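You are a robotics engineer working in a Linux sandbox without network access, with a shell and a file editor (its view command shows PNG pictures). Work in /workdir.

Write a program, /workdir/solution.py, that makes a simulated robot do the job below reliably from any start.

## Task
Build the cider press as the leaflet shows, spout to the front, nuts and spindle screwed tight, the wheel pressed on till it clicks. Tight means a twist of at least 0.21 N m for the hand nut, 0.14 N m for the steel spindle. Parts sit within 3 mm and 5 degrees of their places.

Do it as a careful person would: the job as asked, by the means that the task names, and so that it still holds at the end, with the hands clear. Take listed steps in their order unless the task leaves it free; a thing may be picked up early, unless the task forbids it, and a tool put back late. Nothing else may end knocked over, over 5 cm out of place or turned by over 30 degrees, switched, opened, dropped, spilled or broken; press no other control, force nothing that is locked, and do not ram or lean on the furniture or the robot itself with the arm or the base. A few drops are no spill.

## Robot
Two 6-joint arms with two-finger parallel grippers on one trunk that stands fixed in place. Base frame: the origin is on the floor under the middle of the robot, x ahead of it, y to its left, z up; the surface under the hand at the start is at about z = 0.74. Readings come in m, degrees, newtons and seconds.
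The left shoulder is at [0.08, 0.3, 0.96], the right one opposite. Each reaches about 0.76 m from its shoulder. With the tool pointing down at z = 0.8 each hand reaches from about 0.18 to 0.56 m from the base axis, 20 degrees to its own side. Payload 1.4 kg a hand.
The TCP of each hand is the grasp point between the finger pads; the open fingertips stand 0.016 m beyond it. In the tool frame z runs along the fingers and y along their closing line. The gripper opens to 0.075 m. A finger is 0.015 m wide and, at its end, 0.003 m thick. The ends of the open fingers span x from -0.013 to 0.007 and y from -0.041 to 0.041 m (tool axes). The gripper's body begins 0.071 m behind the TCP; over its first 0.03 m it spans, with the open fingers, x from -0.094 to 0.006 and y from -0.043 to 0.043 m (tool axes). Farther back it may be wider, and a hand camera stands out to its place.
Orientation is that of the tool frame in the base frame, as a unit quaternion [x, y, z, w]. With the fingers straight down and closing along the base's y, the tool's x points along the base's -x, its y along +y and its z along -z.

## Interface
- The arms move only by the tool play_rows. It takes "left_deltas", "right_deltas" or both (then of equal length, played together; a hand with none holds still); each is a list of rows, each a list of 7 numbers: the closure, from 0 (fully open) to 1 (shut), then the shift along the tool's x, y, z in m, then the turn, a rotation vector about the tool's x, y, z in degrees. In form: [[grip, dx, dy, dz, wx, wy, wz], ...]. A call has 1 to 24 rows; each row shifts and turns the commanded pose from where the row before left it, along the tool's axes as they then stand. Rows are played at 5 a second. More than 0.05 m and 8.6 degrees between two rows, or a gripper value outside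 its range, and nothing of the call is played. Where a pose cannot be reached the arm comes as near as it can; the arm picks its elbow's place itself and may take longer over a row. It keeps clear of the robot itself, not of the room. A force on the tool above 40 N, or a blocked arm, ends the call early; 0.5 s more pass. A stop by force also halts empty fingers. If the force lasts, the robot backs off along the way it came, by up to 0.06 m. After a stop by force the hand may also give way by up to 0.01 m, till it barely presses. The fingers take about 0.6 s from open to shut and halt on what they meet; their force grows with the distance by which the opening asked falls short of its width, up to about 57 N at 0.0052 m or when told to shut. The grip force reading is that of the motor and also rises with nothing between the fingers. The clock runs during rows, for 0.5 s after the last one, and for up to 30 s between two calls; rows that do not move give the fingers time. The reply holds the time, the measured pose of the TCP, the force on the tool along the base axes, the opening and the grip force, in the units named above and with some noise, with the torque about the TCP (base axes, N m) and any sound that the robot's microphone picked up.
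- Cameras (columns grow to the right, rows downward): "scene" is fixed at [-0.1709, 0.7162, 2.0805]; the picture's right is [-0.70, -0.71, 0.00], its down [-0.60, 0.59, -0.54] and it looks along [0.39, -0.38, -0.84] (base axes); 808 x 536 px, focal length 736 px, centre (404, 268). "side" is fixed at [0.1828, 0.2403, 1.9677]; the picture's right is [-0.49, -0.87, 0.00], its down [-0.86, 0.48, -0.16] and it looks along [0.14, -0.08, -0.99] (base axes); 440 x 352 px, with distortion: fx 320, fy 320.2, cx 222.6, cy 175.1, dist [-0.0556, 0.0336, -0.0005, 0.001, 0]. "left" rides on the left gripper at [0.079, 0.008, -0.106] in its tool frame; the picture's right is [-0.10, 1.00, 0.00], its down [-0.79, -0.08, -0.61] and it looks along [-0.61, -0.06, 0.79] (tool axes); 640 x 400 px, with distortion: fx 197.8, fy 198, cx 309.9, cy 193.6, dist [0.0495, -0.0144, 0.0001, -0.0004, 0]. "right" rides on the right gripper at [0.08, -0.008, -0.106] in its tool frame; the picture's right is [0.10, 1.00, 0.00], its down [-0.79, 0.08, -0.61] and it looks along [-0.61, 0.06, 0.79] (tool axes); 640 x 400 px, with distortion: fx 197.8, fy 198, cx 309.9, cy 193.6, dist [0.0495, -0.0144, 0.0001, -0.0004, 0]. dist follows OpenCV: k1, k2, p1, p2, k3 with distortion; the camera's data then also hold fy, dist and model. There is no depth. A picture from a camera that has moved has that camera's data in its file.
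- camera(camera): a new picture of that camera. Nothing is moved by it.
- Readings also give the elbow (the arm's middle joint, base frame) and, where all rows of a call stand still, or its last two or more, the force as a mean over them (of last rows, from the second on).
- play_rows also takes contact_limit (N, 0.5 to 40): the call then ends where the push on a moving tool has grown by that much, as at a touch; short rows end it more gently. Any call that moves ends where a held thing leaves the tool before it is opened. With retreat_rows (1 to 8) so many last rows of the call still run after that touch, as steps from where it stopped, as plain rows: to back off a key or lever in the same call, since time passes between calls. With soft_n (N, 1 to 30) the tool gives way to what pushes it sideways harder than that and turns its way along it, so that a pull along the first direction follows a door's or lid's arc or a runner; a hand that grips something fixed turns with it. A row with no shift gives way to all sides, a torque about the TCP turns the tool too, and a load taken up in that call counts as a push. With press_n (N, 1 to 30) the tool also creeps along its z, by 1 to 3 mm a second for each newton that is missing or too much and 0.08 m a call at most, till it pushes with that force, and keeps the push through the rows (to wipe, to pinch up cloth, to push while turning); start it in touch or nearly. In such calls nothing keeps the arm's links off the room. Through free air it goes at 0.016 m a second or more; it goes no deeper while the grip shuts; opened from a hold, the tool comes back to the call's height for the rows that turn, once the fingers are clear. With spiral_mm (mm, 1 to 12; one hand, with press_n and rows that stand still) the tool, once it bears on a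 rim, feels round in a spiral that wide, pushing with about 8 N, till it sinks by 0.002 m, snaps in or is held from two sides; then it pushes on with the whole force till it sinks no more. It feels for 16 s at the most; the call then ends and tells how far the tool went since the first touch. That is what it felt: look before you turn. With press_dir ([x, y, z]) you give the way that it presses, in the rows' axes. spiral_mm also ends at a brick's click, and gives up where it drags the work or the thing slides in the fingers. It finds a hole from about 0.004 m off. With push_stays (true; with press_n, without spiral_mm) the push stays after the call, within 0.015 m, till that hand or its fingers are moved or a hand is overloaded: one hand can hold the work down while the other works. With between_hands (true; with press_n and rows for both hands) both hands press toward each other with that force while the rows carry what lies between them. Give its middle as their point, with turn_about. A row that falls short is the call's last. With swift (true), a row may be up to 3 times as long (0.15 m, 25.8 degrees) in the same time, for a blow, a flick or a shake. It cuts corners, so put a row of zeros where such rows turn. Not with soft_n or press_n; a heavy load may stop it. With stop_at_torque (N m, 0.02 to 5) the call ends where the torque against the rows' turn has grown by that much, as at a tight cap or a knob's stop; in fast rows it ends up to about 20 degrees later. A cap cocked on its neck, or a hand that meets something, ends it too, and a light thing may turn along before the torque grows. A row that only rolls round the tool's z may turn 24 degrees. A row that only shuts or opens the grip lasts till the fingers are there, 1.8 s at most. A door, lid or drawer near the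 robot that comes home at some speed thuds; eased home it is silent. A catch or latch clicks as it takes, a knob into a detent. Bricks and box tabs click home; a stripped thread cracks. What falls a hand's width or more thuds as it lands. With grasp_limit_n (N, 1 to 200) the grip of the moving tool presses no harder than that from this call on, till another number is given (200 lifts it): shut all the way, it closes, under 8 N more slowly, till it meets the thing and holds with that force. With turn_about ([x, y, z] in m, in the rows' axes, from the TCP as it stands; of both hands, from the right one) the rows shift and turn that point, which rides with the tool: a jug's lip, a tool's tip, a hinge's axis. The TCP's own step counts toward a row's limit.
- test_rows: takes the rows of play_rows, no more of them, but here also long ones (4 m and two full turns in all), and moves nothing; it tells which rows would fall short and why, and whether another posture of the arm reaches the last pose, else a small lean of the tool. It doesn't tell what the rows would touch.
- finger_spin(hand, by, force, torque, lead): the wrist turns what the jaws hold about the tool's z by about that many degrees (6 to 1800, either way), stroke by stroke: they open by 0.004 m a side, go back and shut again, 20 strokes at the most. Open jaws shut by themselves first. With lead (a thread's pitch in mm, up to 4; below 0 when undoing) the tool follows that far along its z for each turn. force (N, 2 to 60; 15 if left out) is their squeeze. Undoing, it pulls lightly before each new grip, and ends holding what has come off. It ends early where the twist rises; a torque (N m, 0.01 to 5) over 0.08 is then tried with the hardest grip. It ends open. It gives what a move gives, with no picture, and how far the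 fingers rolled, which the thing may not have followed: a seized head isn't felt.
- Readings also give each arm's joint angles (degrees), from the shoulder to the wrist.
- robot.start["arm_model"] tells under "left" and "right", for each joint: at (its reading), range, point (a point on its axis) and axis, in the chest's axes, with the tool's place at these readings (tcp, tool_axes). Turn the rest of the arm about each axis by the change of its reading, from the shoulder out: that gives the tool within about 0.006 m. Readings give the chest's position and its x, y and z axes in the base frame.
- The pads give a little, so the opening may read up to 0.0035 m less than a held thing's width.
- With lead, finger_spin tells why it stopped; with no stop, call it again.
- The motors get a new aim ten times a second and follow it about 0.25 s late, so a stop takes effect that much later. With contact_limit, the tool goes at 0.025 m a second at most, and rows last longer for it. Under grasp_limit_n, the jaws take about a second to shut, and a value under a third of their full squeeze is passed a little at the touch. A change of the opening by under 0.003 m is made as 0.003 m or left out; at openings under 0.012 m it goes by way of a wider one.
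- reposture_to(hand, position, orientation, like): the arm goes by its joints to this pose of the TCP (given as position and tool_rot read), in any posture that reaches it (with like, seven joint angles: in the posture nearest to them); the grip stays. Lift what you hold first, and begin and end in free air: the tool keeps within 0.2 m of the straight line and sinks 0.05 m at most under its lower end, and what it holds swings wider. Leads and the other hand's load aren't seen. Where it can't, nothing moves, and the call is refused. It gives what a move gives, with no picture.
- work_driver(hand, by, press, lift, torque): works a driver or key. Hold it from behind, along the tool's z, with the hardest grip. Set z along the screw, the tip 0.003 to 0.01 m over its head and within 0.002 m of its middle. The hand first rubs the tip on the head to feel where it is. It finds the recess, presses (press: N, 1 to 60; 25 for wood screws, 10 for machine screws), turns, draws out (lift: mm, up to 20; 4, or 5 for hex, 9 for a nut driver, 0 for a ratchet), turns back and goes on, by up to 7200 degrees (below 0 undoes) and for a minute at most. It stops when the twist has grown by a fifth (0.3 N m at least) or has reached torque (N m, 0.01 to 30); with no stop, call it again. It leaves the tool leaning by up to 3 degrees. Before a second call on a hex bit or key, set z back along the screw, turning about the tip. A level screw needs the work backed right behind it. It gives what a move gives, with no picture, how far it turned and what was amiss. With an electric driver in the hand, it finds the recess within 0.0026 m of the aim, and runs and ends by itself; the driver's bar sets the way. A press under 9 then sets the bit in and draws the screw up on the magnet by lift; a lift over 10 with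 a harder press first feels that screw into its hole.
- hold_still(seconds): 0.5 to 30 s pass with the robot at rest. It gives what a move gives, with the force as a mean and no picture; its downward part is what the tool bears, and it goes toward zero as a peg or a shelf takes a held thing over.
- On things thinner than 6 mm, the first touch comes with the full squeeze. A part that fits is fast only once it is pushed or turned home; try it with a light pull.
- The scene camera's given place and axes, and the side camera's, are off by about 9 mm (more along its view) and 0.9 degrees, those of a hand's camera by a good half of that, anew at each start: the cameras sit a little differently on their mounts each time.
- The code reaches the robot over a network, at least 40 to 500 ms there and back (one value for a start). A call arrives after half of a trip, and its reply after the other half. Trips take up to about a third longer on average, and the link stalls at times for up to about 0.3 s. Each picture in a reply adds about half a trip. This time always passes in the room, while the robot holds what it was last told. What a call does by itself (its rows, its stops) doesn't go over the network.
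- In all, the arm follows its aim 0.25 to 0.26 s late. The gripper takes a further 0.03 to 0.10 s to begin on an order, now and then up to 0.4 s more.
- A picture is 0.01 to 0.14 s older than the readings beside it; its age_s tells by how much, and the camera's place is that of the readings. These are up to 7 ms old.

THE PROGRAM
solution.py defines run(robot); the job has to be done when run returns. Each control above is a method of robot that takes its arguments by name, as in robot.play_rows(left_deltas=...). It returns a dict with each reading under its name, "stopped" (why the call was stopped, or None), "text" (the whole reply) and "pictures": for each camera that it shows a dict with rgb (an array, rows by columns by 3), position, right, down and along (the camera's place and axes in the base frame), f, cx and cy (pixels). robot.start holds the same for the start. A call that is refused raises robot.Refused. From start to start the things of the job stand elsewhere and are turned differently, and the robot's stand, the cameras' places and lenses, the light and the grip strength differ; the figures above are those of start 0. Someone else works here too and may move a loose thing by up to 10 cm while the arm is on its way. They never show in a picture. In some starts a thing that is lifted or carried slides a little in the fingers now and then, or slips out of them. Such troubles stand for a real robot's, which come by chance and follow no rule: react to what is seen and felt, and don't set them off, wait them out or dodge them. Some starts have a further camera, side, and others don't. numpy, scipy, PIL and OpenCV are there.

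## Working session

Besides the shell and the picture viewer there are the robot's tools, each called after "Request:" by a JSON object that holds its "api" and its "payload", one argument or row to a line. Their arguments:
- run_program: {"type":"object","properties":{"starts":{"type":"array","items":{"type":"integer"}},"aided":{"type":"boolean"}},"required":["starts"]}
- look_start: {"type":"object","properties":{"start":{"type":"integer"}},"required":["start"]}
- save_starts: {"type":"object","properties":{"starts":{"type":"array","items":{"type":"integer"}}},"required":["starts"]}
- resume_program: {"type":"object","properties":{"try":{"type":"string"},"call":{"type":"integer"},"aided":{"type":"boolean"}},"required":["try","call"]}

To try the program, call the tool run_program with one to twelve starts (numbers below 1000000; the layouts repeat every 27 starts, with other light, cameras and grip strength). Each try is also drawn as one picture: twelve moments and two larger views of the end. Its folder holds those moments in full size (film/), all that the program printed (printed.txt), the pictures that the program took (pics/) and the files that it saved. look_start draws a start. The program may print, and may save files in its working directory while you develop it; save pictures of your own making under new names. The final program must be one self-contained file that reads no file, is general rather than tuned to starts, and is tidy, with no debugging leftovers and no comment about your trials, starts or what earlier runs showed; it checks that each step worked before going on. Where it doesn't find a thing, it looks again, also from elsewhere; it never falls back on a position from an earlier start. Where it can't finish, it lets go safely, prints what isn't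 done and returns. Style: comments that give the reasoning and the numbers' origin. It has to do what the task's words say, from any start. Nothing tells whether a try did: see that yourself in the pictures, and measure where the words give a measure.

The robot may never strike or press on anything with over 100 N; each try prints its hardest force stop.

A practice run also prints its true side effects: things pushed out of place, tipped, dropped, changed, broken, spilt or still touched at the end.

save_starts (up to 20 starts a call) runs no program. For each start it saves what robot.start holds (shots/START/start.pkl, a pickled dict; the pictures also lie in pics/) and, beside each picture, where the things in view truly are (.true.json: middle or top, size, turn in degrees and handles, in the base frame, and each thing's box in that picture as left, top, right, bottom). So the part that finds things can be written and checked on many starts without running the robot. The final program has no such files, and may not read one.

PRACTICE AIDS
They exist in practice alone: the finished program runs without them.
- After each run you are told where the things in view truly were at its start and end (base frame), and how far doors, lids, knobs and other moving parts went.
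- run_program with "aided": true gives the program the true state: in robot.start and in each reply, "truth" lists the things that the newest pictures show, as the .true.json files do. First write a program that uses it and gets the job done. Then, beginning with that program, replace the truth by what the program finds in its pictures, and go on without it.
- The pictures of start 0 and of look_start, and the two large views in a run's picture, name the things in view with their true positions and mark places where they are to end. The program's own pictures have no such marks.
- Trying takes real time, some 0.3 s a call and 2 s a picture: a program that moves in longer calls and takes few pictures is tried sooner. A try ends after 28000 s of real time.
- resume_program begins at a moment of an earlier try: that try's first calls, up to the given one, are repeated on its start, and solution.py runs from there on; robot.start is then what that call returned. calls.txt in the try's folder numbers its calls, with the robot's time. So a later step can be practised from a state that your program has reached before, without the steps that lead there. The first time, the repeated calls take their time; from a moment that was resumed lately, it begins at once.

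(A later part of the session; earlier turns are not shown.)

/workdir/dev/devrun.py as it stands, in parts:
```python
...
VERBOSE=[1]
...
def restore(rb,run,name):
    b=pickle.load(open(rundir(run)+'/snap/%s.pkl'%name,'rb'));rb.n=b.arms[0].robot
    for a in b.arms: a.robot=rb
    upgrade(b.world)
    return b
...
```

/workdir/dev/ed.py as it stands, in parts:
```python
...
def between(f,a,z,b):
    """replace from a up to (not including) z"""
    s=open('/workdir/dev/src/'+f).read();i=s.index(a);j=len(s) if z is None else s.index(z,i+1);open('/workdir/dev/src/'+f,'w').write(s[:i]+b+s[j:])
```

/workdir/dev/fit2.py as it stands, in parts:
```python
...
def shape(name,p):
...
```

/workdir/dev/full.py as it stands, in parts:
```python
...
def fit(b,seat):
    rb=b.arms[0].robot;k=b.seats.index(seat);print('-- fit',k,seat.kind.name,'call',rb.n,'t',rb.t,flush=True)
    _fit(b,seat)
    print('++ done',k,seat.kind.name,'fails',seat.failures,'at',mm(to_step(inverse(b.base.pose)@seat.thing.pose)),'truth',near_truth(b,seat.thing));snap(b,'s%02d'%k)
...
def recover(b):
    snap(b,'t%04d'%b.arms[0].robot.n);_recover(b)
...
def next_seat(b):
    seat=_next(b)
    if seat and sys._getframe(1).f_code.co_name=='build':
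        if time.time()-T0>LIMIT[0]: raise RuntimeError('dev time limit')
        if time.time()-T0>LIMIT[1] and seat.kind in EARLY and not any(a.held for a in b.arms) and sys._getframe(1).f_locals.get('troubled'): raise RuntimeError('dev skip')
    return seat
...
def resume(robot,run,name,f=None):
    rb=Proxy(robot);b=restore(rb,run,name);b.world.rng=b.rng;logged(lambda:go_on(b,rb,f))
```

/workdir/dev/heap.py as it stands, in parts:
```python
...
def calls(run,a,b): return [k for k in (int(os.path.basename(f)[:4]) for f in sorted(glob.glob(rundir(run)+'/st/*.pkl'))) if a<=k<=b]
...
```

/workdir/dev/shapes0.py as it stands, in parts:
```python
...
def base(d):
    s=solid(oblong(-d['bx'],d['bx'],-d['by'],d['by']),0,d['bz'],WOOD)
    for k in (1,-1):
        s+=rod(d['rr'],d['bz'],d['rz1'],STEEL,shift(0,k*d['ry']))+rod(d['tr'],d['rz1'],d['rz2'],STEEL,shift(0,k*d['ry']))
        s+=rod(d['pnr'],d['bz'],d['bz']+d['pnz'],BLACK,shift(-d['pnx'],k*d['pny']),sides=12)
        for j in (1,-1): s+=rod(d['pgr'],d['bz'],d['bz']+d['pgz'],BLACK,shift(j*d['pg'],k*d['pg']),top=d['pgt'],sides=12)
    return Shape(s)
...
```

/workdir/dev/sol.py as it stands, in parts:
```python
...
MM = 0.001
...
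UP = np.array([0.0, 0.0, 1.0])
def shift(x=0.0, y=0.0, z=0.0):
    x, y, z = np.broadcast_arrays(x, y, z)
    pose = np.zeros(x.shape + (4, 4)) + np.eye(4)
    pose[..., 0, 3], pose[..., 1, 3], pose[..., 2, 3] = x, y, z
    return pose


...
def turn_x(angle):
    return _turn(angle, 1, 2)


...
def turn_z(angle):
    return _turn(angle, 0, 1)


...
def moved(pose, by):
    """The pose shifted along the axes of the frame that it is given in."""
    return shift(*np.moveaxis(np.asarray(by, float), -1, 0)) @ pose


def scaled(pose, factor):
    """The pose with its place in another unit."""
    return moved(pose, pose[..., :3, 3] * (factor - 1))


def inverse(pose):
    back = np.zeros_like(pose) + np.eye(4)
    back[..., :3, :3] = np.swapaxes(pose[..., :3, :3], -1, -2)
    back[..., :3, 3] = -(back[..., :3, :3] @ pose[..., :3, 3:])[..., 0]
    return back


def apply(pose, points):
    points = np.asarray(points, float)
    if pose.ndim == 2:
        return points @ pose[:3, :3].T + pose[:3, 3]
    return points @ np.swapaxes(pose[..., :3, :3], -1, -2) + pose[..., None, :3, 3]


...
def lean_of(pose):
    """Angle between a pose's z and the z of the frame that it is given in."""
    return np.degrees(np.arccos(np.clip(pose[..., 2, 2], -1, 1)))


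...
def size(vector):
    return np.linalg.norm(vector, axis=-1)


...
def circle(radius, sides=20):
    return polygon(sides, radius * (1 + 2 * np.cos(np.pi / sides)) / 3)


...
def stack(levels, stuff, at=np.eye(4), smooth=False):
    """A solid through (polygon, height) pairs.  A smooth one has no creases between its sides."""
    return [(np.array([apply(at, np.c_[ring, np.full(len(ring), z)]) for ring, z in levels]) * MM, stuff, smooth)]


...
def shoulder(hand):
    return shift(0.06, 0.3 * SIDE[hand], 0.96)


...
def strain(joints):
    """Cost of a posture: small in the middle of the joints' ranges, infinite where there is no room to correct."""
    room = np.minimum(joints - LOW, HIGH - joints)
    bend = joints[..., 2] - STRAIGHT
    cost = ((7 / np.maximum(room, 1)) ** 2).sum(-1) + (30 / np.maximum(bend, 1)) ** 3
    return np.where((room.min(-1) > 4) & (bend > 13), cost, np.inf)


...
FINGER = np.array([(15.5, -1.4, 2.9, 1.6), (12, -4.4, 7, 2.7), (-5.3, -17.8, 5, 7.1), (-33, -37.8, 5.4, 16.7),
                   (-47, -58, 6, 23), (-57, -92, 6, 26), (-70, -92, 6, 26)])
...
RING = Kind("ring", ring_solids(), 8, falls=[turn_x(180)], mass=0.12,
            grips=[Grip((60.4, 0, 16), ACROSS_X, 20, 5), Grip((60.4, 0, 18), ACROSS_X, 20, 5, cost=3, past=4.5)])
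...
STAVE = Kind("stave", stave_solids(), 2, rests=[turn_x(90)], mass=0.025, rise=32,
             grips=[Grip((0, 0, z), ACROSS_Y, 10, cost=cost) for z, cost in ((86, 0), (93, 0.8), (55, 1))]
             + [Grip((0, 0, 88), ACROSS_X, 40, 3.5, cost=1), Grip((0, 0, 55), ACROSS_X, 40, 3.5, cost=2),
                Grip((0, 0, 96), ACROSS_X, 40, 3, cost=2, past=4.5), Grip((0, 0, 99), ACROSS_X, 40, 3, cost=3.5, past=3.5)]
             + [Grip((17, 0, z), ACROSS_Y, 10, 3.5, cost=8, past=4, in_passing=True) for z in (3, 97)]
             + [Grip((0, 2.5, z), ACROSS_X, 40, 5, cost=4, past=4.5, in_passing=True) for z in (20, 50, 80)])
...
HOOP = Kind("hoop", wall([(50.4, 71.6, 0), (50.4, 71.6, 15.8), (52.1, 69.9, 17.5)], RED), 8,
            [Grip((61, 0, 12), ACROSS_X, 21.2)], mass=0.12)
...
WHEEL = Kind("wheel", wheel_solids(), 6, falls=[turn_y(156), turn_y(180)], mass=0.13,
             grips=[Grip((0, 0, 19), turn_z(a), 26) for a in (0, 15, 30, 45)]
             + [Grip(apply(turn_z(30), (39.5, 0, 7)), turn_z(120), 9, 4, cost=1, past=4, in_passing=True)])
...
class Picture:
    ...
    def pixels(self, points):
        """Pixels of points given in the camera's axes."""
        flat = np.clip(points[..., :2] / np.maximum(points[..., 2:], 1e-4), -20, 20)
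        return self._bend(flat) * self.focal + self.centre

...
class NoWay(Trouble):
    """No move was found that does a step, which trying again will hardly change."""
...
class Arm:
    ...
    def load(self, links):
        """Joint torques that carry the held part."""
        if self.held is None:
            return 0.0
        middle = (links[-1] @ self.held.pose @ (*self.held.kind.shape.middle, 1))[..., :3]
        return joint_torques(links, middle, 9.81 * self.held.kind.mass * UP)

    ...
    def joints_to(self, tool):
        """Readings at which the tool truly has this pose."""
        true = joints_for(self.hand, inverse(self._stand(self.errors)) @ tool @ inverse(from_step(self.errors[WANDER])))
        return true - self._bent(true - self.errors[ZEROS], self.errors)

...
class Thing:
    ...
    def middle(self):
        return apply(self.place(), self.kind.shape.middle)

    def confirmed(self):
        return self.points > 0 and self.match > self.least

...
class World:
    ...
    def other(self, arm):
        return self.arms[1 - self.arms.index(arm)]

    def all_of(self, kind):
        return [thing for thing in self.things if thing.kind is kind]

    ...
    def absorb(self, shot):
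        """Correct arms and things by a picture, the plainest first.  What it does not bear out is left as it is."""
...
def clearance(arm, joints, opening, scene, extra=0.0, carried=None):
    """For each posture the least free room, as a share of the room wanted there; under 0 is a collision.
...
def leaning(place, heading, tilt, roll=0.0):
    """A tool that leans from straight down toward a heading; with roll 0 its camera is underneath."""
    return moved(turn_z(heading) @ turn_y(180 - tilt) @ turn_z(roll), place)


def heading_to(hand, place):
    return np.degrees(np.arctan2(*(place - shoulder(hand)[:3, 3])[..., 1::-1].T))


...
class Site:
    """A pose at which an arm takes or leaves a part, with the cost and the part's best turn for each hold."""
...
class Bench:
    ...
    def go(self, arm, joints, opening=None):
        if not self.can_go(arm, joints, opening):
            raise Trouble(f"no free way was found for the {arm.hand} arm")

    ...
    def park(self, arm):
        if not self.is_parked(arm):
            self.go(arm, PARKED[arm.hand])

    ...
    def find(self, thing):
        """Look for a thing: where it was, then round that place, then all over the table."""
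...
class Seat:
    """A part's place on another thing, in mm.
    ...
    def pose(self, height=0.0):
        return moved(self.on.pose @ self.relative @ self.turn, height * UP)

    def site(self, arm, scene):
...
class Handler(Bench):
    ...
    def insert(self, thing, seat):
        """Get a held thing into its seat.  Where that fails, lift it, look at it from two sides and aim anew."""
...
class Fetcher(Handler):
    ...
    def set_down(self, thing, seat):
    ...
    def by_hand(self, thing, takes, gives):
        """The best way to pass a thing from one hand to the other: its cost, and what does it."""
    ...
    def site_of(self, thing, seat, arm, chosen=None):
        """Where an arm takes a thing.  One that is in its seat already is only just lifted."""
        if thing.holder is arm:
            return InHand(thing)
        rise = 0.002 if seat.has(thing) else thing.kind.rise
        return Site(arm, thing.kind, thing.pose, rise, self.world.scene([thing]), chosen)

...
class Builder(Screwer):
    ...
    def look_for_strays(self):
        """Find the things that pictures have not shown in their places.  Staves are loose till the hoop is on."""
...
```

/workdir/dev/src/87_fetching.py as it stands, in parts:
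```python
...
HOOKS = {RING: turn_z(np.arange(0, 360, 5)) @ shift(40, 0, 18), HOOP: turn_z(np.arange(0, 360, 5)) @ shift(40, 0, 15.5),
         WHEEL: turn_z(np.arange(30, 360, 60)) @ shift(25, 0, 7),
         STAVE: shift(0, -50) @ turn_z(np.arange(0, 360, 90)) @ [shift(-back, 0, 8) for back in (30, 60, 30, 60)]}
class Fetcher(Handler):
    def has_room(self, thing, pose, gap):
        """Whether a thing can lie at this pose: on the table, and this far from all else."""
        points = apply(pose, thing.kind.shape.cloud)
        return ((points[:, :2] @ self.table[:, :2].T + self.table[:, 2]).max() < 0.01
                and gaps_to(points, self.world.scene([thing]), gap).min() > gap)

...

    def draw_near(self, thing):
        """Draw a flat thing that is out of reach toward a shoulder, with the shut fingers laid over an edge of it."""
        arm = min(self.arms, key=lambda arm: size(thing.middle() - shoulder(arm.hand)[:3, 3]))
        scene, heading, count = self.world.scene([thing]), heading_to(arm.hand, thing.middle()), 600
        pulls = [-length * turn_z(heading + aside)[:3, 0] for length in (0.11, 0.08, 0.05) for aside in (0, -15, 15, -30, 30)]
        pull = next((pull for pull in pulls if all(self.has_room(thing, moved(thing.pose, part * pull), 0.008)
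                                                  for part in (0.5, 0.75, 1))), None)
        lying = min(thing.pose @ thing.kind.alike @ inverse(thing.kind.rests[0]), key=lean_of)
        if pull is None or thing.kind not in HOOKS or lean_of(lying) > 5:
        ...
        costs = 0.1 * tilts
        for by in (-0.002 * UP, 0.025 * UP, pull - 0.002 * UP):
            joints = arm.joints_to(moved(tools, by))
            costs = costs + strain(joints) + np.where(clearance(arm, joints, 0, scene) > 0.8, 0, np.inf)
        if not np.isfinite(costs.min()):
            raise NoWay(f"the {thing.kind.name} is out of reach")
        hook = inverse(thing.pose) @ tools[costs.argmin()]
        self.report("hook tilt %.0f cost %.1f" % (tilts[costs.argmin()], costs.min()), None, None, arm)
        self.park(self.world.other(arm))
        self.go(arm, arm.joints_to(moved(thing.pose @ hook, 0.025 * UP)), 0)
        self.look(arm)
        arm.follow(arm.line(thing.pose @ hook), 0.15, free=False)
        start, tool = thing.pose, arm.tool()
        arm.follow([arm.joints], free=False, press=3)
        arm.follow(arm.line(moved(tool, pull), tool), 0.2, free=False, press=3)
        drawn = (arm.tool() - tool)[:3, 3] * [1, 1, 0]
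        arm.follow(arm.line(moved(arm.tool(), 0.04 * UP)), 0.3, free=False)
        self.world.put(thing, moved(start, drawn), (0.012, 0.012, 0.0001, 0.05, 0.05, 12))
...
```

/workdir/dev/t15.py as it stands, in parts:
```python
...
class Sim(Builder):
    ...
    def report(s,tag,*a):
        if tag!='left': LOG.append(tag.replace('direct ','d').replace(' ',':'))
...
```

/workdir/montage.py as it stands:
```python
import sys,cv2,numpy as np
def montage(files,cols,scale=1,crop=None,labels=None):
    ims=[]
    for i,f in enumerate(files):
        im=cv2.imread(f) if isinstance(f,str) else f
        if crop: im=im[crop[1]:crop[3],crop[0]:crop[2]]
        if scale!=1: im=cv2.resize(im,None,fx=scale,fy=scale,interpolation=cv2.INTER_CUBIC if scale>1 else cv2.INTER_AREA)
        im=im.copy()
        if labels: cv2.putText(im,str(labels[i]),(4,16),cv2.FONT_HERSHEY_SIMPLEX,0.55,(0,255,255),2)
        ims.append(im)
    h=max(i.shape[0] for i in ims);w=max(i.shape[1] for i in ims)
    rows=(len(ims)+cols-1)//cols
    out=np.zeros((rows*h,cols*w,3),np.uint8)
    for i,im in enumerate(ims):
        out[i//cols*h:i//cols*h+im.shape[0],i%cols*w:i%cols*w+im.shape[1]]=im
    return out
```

View /workdir/tmp/a.png

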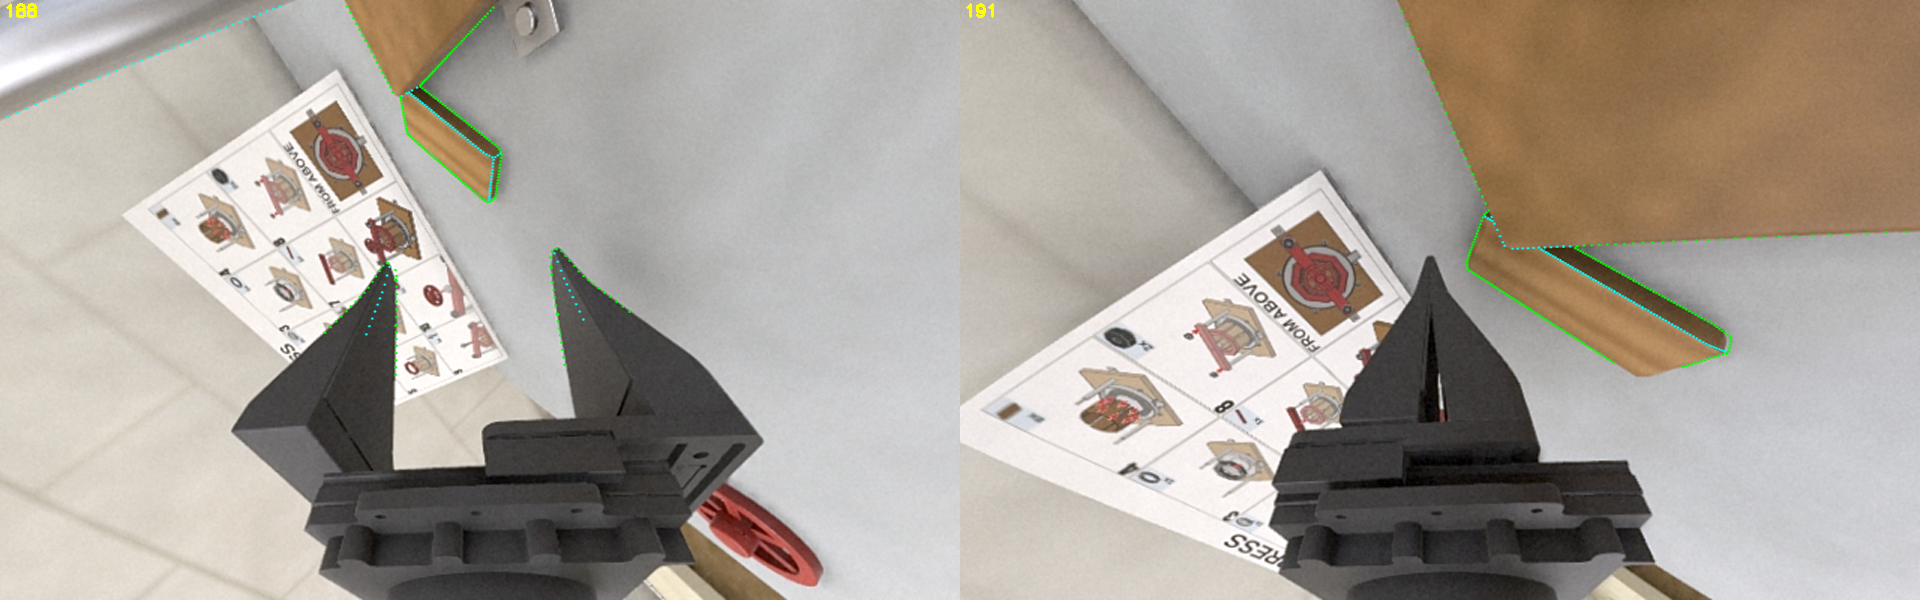

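View /workdir/runs/054_start406/film.png

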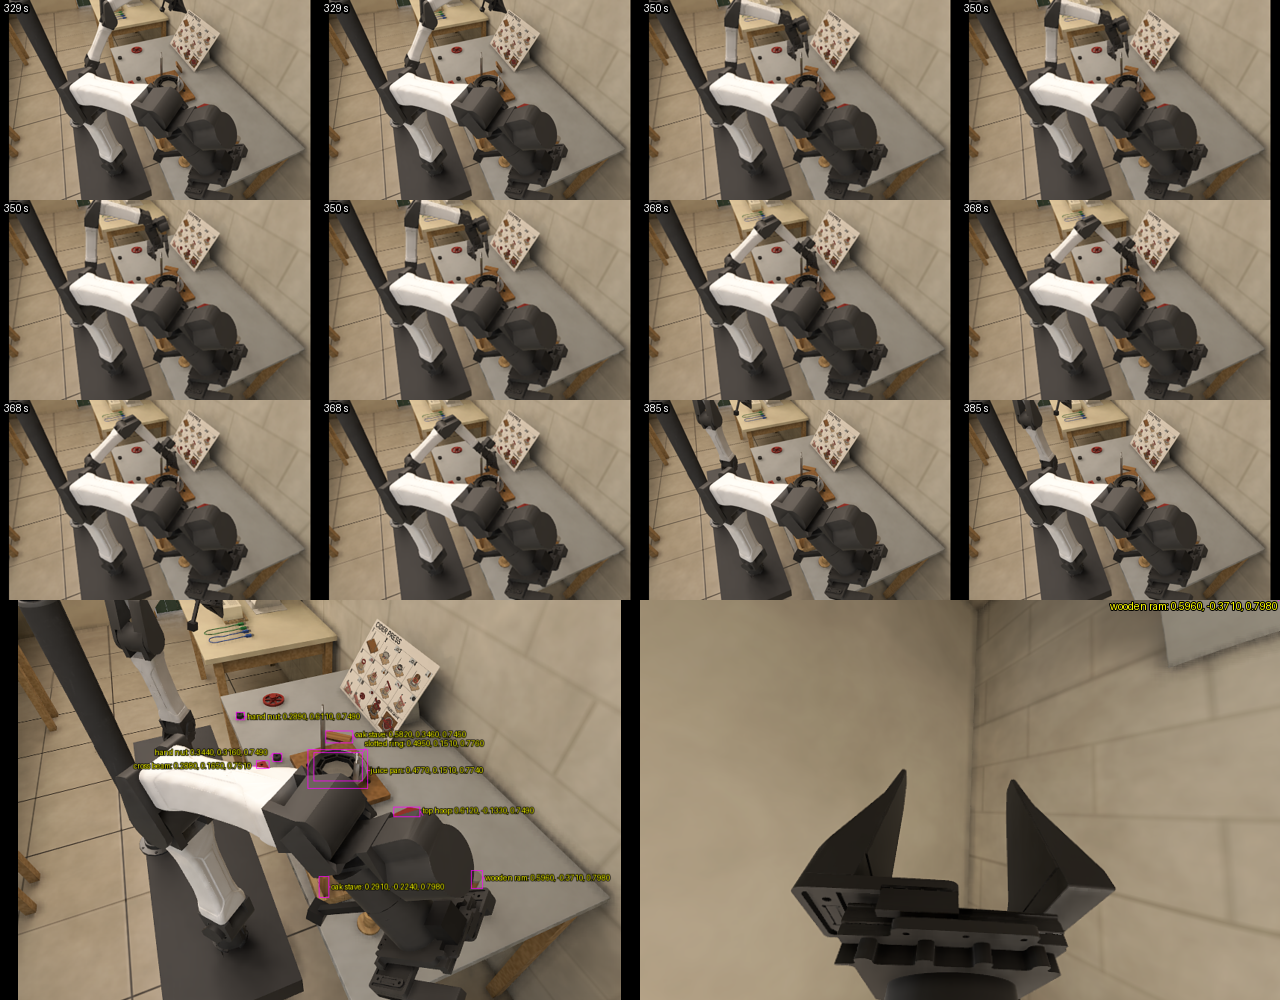

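```bash
cd /workdir/dev; cat > t73.py <<'E'
from heap import *
from montage import montage
VERBOSE[0]=0
ims=[];labs=[]
def ortho(w,s,z=2):
    s.aim();base=w.all_of(BASE)[0].pose
    x,y=np.meshgrid(np.arange(170,-170,-.75),np.arange(210,-210,-.75),indexing='ij')
    pts=np.stack([x,y,0*x+z],-1)*MM
    pix=s.picture.pixels(apply(inverse(s.picture.pose)@base,pts.reshape(-1,3))).reshape(*x.shape,2)
    im=cv2.remap(s.picture.rgb,pix.astype(np.float32),None,cv2.INTER_CUBIC)[...,::-1].copy()
    for xx in range(-150,151,50):
        for yy in range(-200,201,50): cv2.circle(im,(int((210-yy)/.75),int((170-xx)/.75)),1,(0,255,0),-1)
    return im
run='051_start406'
for n in calls(run,1,72)[::3][:8]+[185]:
    w,s=load(run,n);w.absorb(s);ims.append(ortho(w,s));labs.append(n)
cv2.imwrite('../tmp/a.png',montage(ims,3,labels=labs))
E
python t73.py
```

```text
(no output)
```

View /workdir/tmp/a.png

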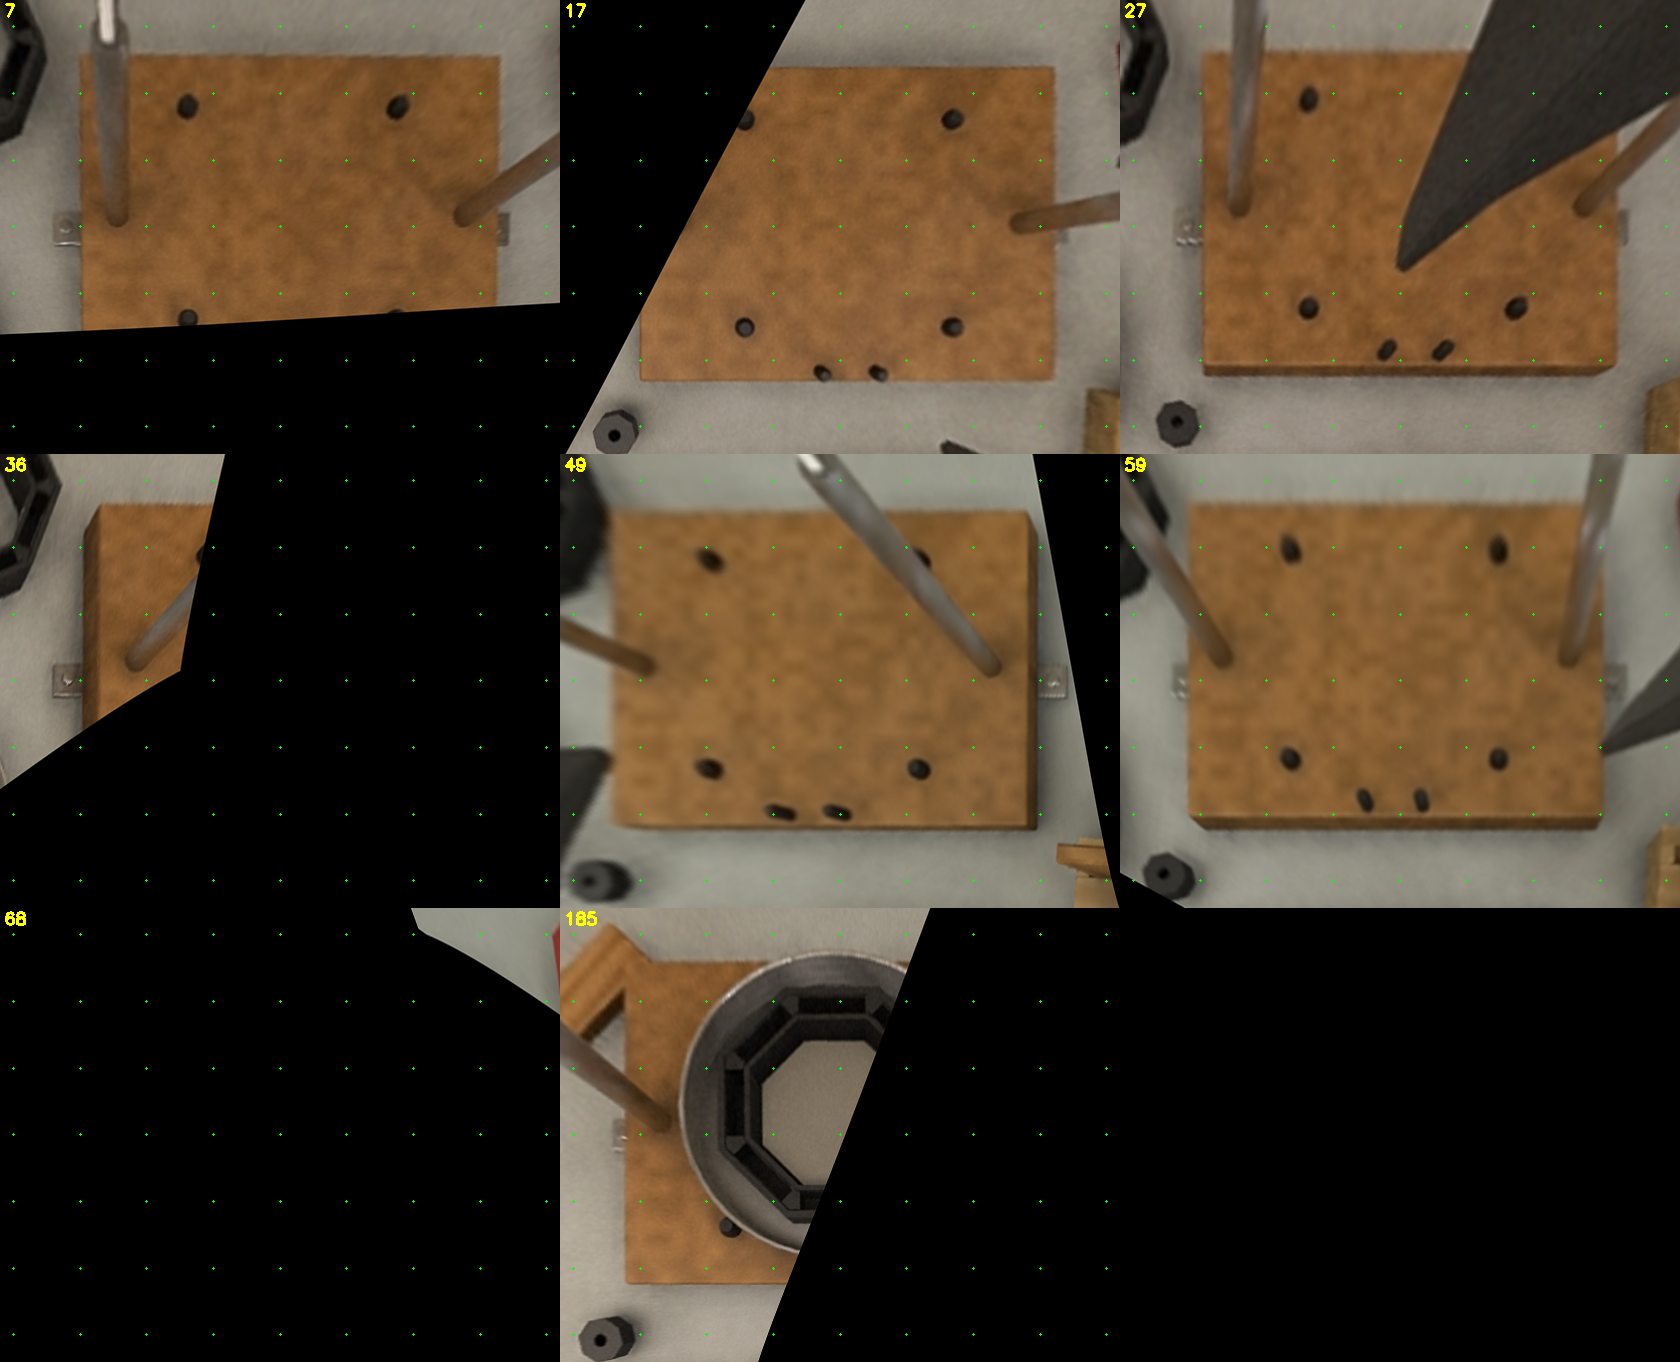

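```bash
cd /workdir/dev; python - <<'E'
from ed import *
between('87_fetching.py','    def draw_near(self, thing):','        self.park(self.world.other(arm))\n        self.go(arm, arm.joints_to(moved(thing.pose @ hook','''    def pulls(self, thing, arm):
        """Free ways to draw a flat thing toward an arm, the longest first: the shift, and the tool's pose in its frame."""
        scene, heading, count = self.world.scene([thing]), heading_to(arm.hand, thing.middle()), 400
        lying = min(thing.pose @ thing.kind.alike @ inverse(thing.kind.rests[0]), key=lean_of)
        if thing.kind not in HOOKS or lean_of(lying) > 5:
            return
        for length, aside in itertools.product((0.11, 0.08, 0.05), (0, -15, 15, -30, 30, -45, 45)):
            pull = -length * turn_z(heading + aside)[:3, 0]
            if not all(self.has_room(thing, moved(thing.pose, part * pull), 0.008) for part in (0.5, 0.75, 1)):
                continue
            tip = max(lying @ scaled(HOOKS[thing.kind], MM), key=lambda hook: hook[:3, 0] @ pull)[:3, 3]
            tilts = self.rng.uniform(40, 68, count)
            tools = leaning(tip, heading + self.rng.uniform(-15, 15, count), tilts, self.rng.uniform(-110, 110, count)) \\
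                @ shift(z=-FINGER[0, 0] * MM)
            costs = 0.25 * tilts
            for by in (0.025 * UP, *np.linspace(0, pull, 8) - 0.002 * UP):
                joints = arm.joints_to(moved(tools, by))
                costs = costs + strain(joints) + np.where(clearance(arm, joints, 0, scene) > 0.8, 0, np.inf)
            if np.isfinite(costs.min()):
                yield pull, inverse(thing.pose) @ tools[costs.argmin()]

    def draw_near(self, thing):
        """Draw a flat thing that is out of reach toward a shoulder, with the shut fingers laid over an edge of it."""
        arm = min(self.arms, key=lambda arm: size(thing.middle() - shoulder(arm.hand)[:3, 3]))
        pull, hook = next(self.pulls(thing, arm), (None, None))
        if pull is None:
            raise NoWay(f"the {thing.kind.name} is out of reach")
        self.report("hook tilt %.0f pull %s" % (lean_of(thing.pose @ hook @ turn_x(180)), pull), None, None, arm)
''')
E
python build.py; cat > t74.py <<'E'
from heap import *
VERBOSE[0]=0
class D: pass
import re
def test(b,th,tag):
    arm = min(b.arms, key=lambda arm: size(th.middle() - shoulder(arm.hand)[:3, 3]));t=time.time()
    pull,hook=next(b.pulls(th,arm),(None,None))
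    print(tag,th.kind.name,th.middle()[:2],None if pull is None else (pull[:2],round(lean_of(th.pose@hook@turn_x(180))),arm.joints_to(th.pose@hook).round()),'%.1fs'%(time.time()-t))
for run,snap,kind in (('045_start332','s09',HOOP),('045_start336','s09',HOOP),('045_start346','s09',HOOP),('048_start384','s09',HOOP),('048_start391','s00',RING),('051_start413','s09',HOOP),('051_start417','s09',HOOP),('051_start423','t1759',WHEEL)):
    b=restore(D(),run,snap);test(b,b.world.all_of(kind)[0],run)
b=restore(D(),'051_start406','t0411');test(b,[t for t in b.world.all_of(STAVE) if not t.seated][0],'406')
E
python t74.py; grep -c hook ../runs/04[58]*/log.txt ../runs/051*/log.txt | grep -v ":0"; sed -n '/def draw_near/,/def put_aside/p' src/87_fetching.py
```

```text
045_start332 hoop [ 0.76 -0.2 ] (array([-0.07,  0.03]), 41, array([ 5., 71., 55., 13.,  1., 82.])) 0.6s
045_start336 hoop [ 0.78 -0.12] (array([-0.11, -0.03]), 46, array([11., 74., 53.,  3., -1., 85.])) 0.5s
045_start346 hoop [ 0.75 -0.14] (array([-0.11, -0.03]), 41, array([ 17.,  69.,  61.,  12.,   2., -90.])) 0.5s
048_start384 hoop [ 0.76 -0.16] (array([-0.11, -0.02]), 41, array([ 15.,  70.,  59.,   9.,  -2., -95.])) 0.5s
048_start391 ring [0.7  0.62] (array([-0.1 , -0.05]), 43, array([25., 71., 55., 10.,  4., 90.])) 0.5s
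051_start413 hoop [ 0.76 -0.2 ] (array([-0.07,  0.03]), 41, array([ 6., 71., 56., 13.,  3., 85.])) 0.6s
051_start417 hoop [ 0.77 -0.12] (array([-0.11, -0.03]), 42, array([13., 74., 49., 11.,  6., 96.])) 0.5s
051_start423 wheel [0.67 0.66] (array([-0.09, -0.06]), 42, array([ 34.,  75.,  49.,  16.,  -2., -84.])) 0.5s
406 stave [0.59 0.33] (array([-0.06,  0.05]), 43, array([ 3., 53., 88., -6., 11.,  0.])) 3.1s
../runs/045_start332/log.txt:1
../runs/045_start336/log.txt:1
../runs/045_start346/log.txt:1
../runs/048_start384/log.txt:1
../runs/048_start391/log.txt:1
../runs/051_start413/log.txt:1
../runs/051_start417/log.txt:1
    def draw_near(self, thing):
        """Draw a flat thing that is out of reach toward a shoulder, with the shut fingers laid over an edge of it."""
        arm = min(self.arms, key=lambda arm: size(thing.middle() - shoulder(arm.hand)[:3, 3]))
        pull, hook = next(self.pulls(thing, arm), (None, None))
        if pull is None:
            raise NoWay(f"the {thing.kind.name} is out of reach")
        self.report("hook tilt %.0f pull %s" % (lean_of(thing.pose @ hook @ turn_x(180)), pull), None, None, arm)
        self.park(self.world.other(arm))
        self.go(arm, arm.joints_to(moved(thing.pose @ hook, 0.025 * UP)), 0)
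        self.look(arm)
        arm.follow(arm.line(thing.pose @ hook), 0.15, free=False)
        start, tool = thing.pose, arm.tool()
        arm.follow([arm.joints], free=False, press=3)
        arm.follow(arm.line(moved(tool, pull), tool), 0.2, free=False, press=3)
        drawn = (arm.tool() - tool)[:3, 3] * [1, 1, 0]
        arm.follow(arm.line(moved(arm.tool(), 0.04 * UP)), 0.3, free=False)
        self.world.put(thing, moved(start, drawn), (0.012, 0.012, 0.0001, 0.05, 0.05, 12))
        self.look(arm)

    def put_aside(self, thing):
```

Request:
{"api": "resume_program", "payload": {
  "try": "051_start406",
  "call": 173
}}

```text
start 406: the program ran to its end; ended at 367 s after 17 calls; force stops 0; side effects: none; picture: runs/055_start406/film.png
truly, at the start (base frame, m): juice pan middle [0.39, 0.472, 0.752], turned -180.0 degrees; slotted ring middle [0.616, 0.4, 0.75], turned 115.0 degrees; oak stave middle [0.301, -0.063, 0.798], turned -94.0 degrees; oak stave middle [0.297, -0.116, 0.798], turned -94.0 degrees; oak stave middle [0.294, -0.17, 0.798], turned -94.0 degrees; oak stave middle [0.291, -0.224, 0.798], turned -94.0 degrees; oak stave middle [0.351, -0.066, 0.798], turned -94.0 degrees; oak stave middle [0.347, -0.12, 0.798], turned -94.0 degrees; oak stave middle [0.344, -0.174, 0.798], turned -94.0 degrees; oak stave middle [0.34, -0.227, 0.798], turned -94.0 degrees; top hoop middle [0.612, -0.133, 0.749], turned 143.0 degrees; wooden ram middle [0.596, -0.371, 0.798], turned -101.0 degrees; cross beam middle [0.288, 0.165, 0.751], turned -88.0 degrees; hand nut middle [0.289, 0.611, 0.749], turned -76.0 degrees; hand nut middle [0.344, 0.316, 0.749], turned -100.0 degrees; steel spindle middle [0.426, -0.43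, 0.751], turned -23.0 degrees
truly, at the end (base frame, m): juice pan middle [0.477, 0.151, 0.774], turned -90.0 degrees; slotted ring middle [0.495, 0.151, 0.776], turned 90.0 degrees; oak stave middle [0.301, -0.063, 0.798], turned -94.0 degrees; oak stave middle [0.297, -0.116, 0.798], turned -94.0 degrees; oak stave middle [0.294, -0.17, 0.798], turned -94.0 degrees; oak stave middle [0.291, -0.224, 0.798], turned -94.0 degrees; oak stave middle [0.351, -0.066, 0.798], turned -94.0 degrees; oak stave middle [0.597, 0.336, 0.745], turned 47.0 degrees; oak stave middle [0.344, -0.174, 0.798], turned -94.0 degrees; oak stave middle [0.34, -0.227, 0.798], turned -94.0 degrees; top hoop middle [0.612, -0.133, 0.749], turned 143.0 degrees; wooden ram middle [0.596, -0.371, 0.798], turned -101.0 degrees; cross beam middle [0.288, 0.165, 0.751], turned -88.0 degrees; hand nut middle [0.289, 0.611, 0.749], turned -76.0 degrees; hand nut middle [0.344, 0.316, 0.749], turned -100.0 degrees; steel spindle middle [0.426, -0.43, 0.751], turned -23.0 degrees
RESULT done 2 failures [(2, 'stave', 1)] time 33 wait 26 robot 367 calls 190 rss 233
```

```bash
cd /workdir/dev; cat ../runs/055_start406/log.txt | cut -c1-200
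```

```text
== snap t0173 call 173 t 0
  #181 l cam 2.7mm 0.11° (0.2s) bas93/150 sta0/99
  #185 l cam 0.7mm 0.34° (0.2s) bas91/103 sta0/100
  #188 l cam 0.9mm 0.17° (0.1s) bas98/58
    find stave 0.68 [0.59 0.33 0.75] tilt 90 False True 188  F [ 0.  -0.3 -0.1] w74.5 m98/102  
    find stave 0.56 [0.8  0.32 0.75] tilt 89 False True 188  F [ 0.  -0.3 -0.1] w74.5 m98/102  
stave at [0.59 0.33 0.75] [-0.73  0.69  0.  ]
Traceback (most recent call last):
  File "/workdir/dev/full.py", line 34, in go_on
    if f: f(b)
          ~^^^
  File "solution.py", line 7, in f
    b.draw_near(th);print('after',th.middle(),th.pose[:3,2],th.match,th.points)
    ~~~~~~~~~~~^^^^
  File "/workdir/dev/sol.py", line 2510, in draw_near
    raise NoWay(f"the {thing.kind.name} is out of reach")
sol.NoWay: the stave is out of reach
RESULT done 2 failures [(2, 'stave', 1)] time 33 wait 26 robot 367 calls 190
```

```bash
cd /workdir/dev; cat > ../solution.py <<'E'
import sys; sys.path.insert(0,'/workdir/dev')
from full import *
def f(b):
    b.recover();b.look_for_strays()
    th=[t for t in b.world.all_of(STAVE) if lean_of(t.pose)>45][0];arm=b.arms[0];seat=b.next_seat()
    print('stave at',th.middle(),th.pose[:3,2])
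    take=b.site_of(th,seat,arm)
    pose=turn_z(15)@STAVE.rests[0];pose=moved(pose,np.array([.50,.5,TABLE_Z])-apply(pose,STAVE.shape.middle)*[1,1,0])
    stop=Seat(STAVE,b.base,scaled(inverse(b.base.pose)@pose,1/MM),entry=12)
    leave=Site(arm,STAVE,stop.pose(),STAVE.rise,b.world.scene([th]),np.isfinite(take.cost));c=take.cost+leave.cost;print('cost',c.min(),c.argmin()//240)
    b.take(th,take,c.argmin());b.set_down(th,stop);print('set',th.middle(),th.pose[:3,2],th.match,th.points)
    b.draw_near(th);print('after',th.middle(),th.pose[:3,2],th.match,th.points)
    if not th.confirmed(): b.find(th)
    takes=[s for s in (b.site_of(th,seat,a) for a in b.arms) if np.isfinite(s.cost.min())]
    gives=[seat.site(a,b.world.scene([th])) for a in b.arms]
    cost,do=b.by_hand(th,takes,gives);print('hand',cost);do();b.fit(seat)
    raise RuntimeError('dev stop')
def run(robot): resume(robot,'051_start406','t0173',f)
E
```

```text
(no output)
```

Request:
{"api": "resume_program", "payload": {
  "try": "051_start406",
  "call": 173
}}

```text
start 406: the program ran to its end; ended at 577 s after 133 calls; force stops 0; side effects: none; picture: runs/056_start406/film.png
truly, at the start (base frame, m): juice pan middle [0.39, 0.472, 0.752], turned -180.0 degrees; slotted ring middle [0.616, 0.4, 0.75], turned 115.0 degrees; oak stave middle [0.301, -0.063, 0.798], turned -94.0 degrees; oak stave middle [0.297, -0.116, 0.798], turned -94.0 degrees; oak stave middle [0.294, -0.17, 0.798], turned -94.0 degrees; oak stave middle [0.291, -0.224, 0.798], turned -94.0 degrees; oak stave middle [0.351, -0.066, 0.798], turned -94.0 degrees; oak stave middle [0.347, -0.12, 0.798], turned -94.0 degrees; oak stave middle [0.344, -0.174, 0.798], turned -94.0 degrees; oak stave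 middle [0.34, -0.227, 0.798], turned -94.0 degrees; top hoop middle [0.612, -0.133, 0.749], turned 143.0 degrees; wooden ram middle [0.596, -0.371, 0.798], turned -101.0 degrees; cross beam middle [0.288, 0.165, 0.751], turned -88.0 degrees; hand nut middle [0.289, 0.611, 0.749], turned -76.0 degrees; hand nut middle [0.344, 0.316, 0.749], turned -100.0 degrees; steel spindle middle [0.426, -0.43, 0.751], turned -23.0 degrees
truly, at the end (base frame, m): juice pan middle [0.477, 0.15, 0.774], turned -90.0 degrees; slotted ring middle [0.494, 0.149, 0.776], turned 90.0 degrees; oak stave middle [0.301, -0.063, 0.798], turned -94.0 degrees; oak stave middle [0.297, -0.116, 0.798], turned -94.0 degrees; oak stave middle [0.294, -0.17, 0.798], turned -94.0 degrees; oak stave middle [0.291, -0.224, 0.798], turned -94.0 degrees; oak stave middle [0.351, -0.066, 0.798], turned -94.0 degrees; oak stave middle [0.552, 0.149, 0.82], turned 90.0 degrees; oak stave middle [0.344, -0.174, 0.798], turned -94.0 degrees; oak stave middle [0.34, -0.227, 0.798], turned -94.0 degrees; top hoop middle [0.612, -0.133, 0.749], turned 143.0 degrees; wooden ram middle [0.596, -0.371, 0.798], turned -101.0 degrees; cross beam middle [0.288, 0.165, 0.751], turned -88.0 degrees; hand nut middle [0.289, 0.611, 0.749], turned -76.0 degrees; hand nut middle [0.344, 0.316, 0.749], turned -100.0 degrees; steel spindle middle [0.426, -0.43, 0.751], turned -23.0 degrees
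    raise RuntimeError('dev stop') | RuntimeError: dev stop | RESULT done 3 failures [(2, 'stave', 1)] time 227 wait 212 robot 577 calls 306 rss 233
```

```bash
cd /workdir/dev; cat ../runs/056_start406/log.txt | cut -c1-200
```

```text
== snap t0173 call 173 t 0
  #181 l cam 2.7mm 0.11° (0.2s) bas93/150 sta0/99
  #185 l cam 0.7mm 0.34° (0.1s) bas91/103 sta0/100
  #188 l cam 1.2mm 0.19° (0.1s) bas100/59
    find stave 0.68 [0.59 0.33 0.75] tilt 90 False True 188  F [-0.1 -0.4  0.1] w74.5 m98/101  
    find stave 0.56 [0.8  0.32 0.75] tilt 89 False True 188  F [-0.1 -0.4  0.1] w74.5 m98/101  
stave at [0.59 0.33 0.75] [-0.73  0.69  0.  ]
cost 4.859761395310558 11
    take stave left grip 11 tilt 18 at [0.59 0.33 0.74] None
  #191 l cam 0.4mm 0.22° (0.2s) bas92/103
  #194 l cam 1.1mm 0.10° (0.2s) bas88/98 rin43/60
  #198 l cam 1.8mm 0.20° (0.1s) bas85/89 rin42/50
  #210 l cam 0.6mm 0.05° (0.1s) sta*66/106
  #214 l cam 0.5mm 0.14° (0.1s) 
set [0.5  0.5  0.75] [ 0.26 -0.97  0.01] 0.9491525423728814 118
    hook tilt 40 pull [-0.1  -0.05 -0.  ] 214  F [-0.1  0.1  0.3] w49.8   
  #218 l cam 0.8mm 0.24° (0.1s) bas94/85
  #224 l cam 1.3mm 0.29° (0.2s) bas95/89 sta2/149 hoo0/20
after [0.4  0.46 0.74] [ 0.25 -0.97  0.  ] 0.020134228187919462 149
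  #227 l cam 0.8mm 0.18° (0.2s) bas100/30 sta5/170
  #231 l cam 0.5mm 0.18° (0.2s) bas100/9 sta13/121
  #234 l cam 0.6mm 0.15° (0.1s) sta13/106
  #238 l cam 0.4mm 0.20° (0.1s) bas100/10
    find stave 0.94 [0.4  0.47 0.74] tilt 90 False True 238  F [ 1.3 -0.3  0.3] w74.7 m96/183  
hand 10.091877735995922
    take stave left grip 9 tilt 21 at [0.4  0.47 0.75] None
  #242 l cam 0.9mm 0.20° (0.1s) 
  #248 l cam 0.8mm 0.06° (0.1s) 
  #251 l cam 0.6mm 0.03° (0.1s) 
  #258 l cam 1.3mm 0.15° (0.2s) bas98/57 sta*63/196
    take stave right grip 3 tilt 84 at [0.37 0.05 1.03] None
  #262 r cam 0.6mm 0.16° (0.2s) bas96/106 sta*100/35
  #265 r cam 0.6mm 0.15° (0.1s) bas96/94 sta*95/40
  #267 r cam 1.2mm 0.09° (0.1s) bas96/94 sta*91/34
-- fit 2 stave call 273 t 513.0
    direct stave 2.9 273  F [ 0.6  0.3 -0.9] w49.8   
    take stave right grip 3 tilt 86 at [0.37 0.05 1.03] None
  #279 r cam 2.1mm 0.10° (0.1s) bas81/198 sta*78/205
  #282 r cam 1.3mm 0.25° (0.2s) bas78/217 sta*62/180
  #286 r cam 1.0mm 0.18° (0.2s) bas74/214 sta*67/157
  #288 r cam 0.1mm 0.04° (0.2s) bas77/217 sta*68/164
  #291 r cam 0.2mm 0.05° (0.2s) bas76/217 sta*76/156 pan28/73
    hover 291 [-0.2 -1.4 19.8 | -1.9 0.2 0.5] F [ 0.1 -0.7  0.1] w39.0 m76/156  
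    down 292 [-1.2 -1.0 15.1 | -2.1 0.5 0.6] F [0.7 0.6 0.4] w39.0 m76/156  
    down 293 [2.0 2.1 17.3 | -1.6 -0.6 -0.5] F [-1.4 -1.5  0.6] w39.0 m76/156  
    down 294 [2.6 0.1 15.4 | 0.4 -0.8 -0.3] F [0.8 1.9 0.9] w39.0 m76/156  
  #295 r cam 1.6mm 0.15° (0.2s) bas75/207 sta*64/189
    look 295 [0.4 1.2 15.7 | 0.3 -0.7 -0.0] F [0.8 1.9 0.9] w39.0 m64/189  
  #300 r cam 0.8mm 0.22° (0.3s) bas75/214 sta*74/138
    look 300 [-2.9 -0.7 2.3 | -0.5 1.4 0.5] F [1.2 1.7 0.3] w39.0 m74/138  
  #303 r cam 2.1mm 0.32° (0.2s) bas90/276
    left 303 [0.6 -0.4 2.1 | 0.0 -1.8 0.2] F [-0.2 -0.6  0.2] w47.0 m96/141  
++ done 2 stave fails 1 at [60.3 -0.1 30.5 | -1.5 -1.7 90.0] truth None
== snap s02 call 303 t 567.1
Traceback (most recent call last):
  File "/workdir/dev/full.py", line 34, in go_on
    if f: f(b)
          ~^^^
  File "solution.py", line 17, in f
    raise RuntimeError('dev stop')
RuntimeError: dev stop
RESULT done 3 failures [(2, 'stave', 1)] time 227 wait 212 robot 577 calls 306
```

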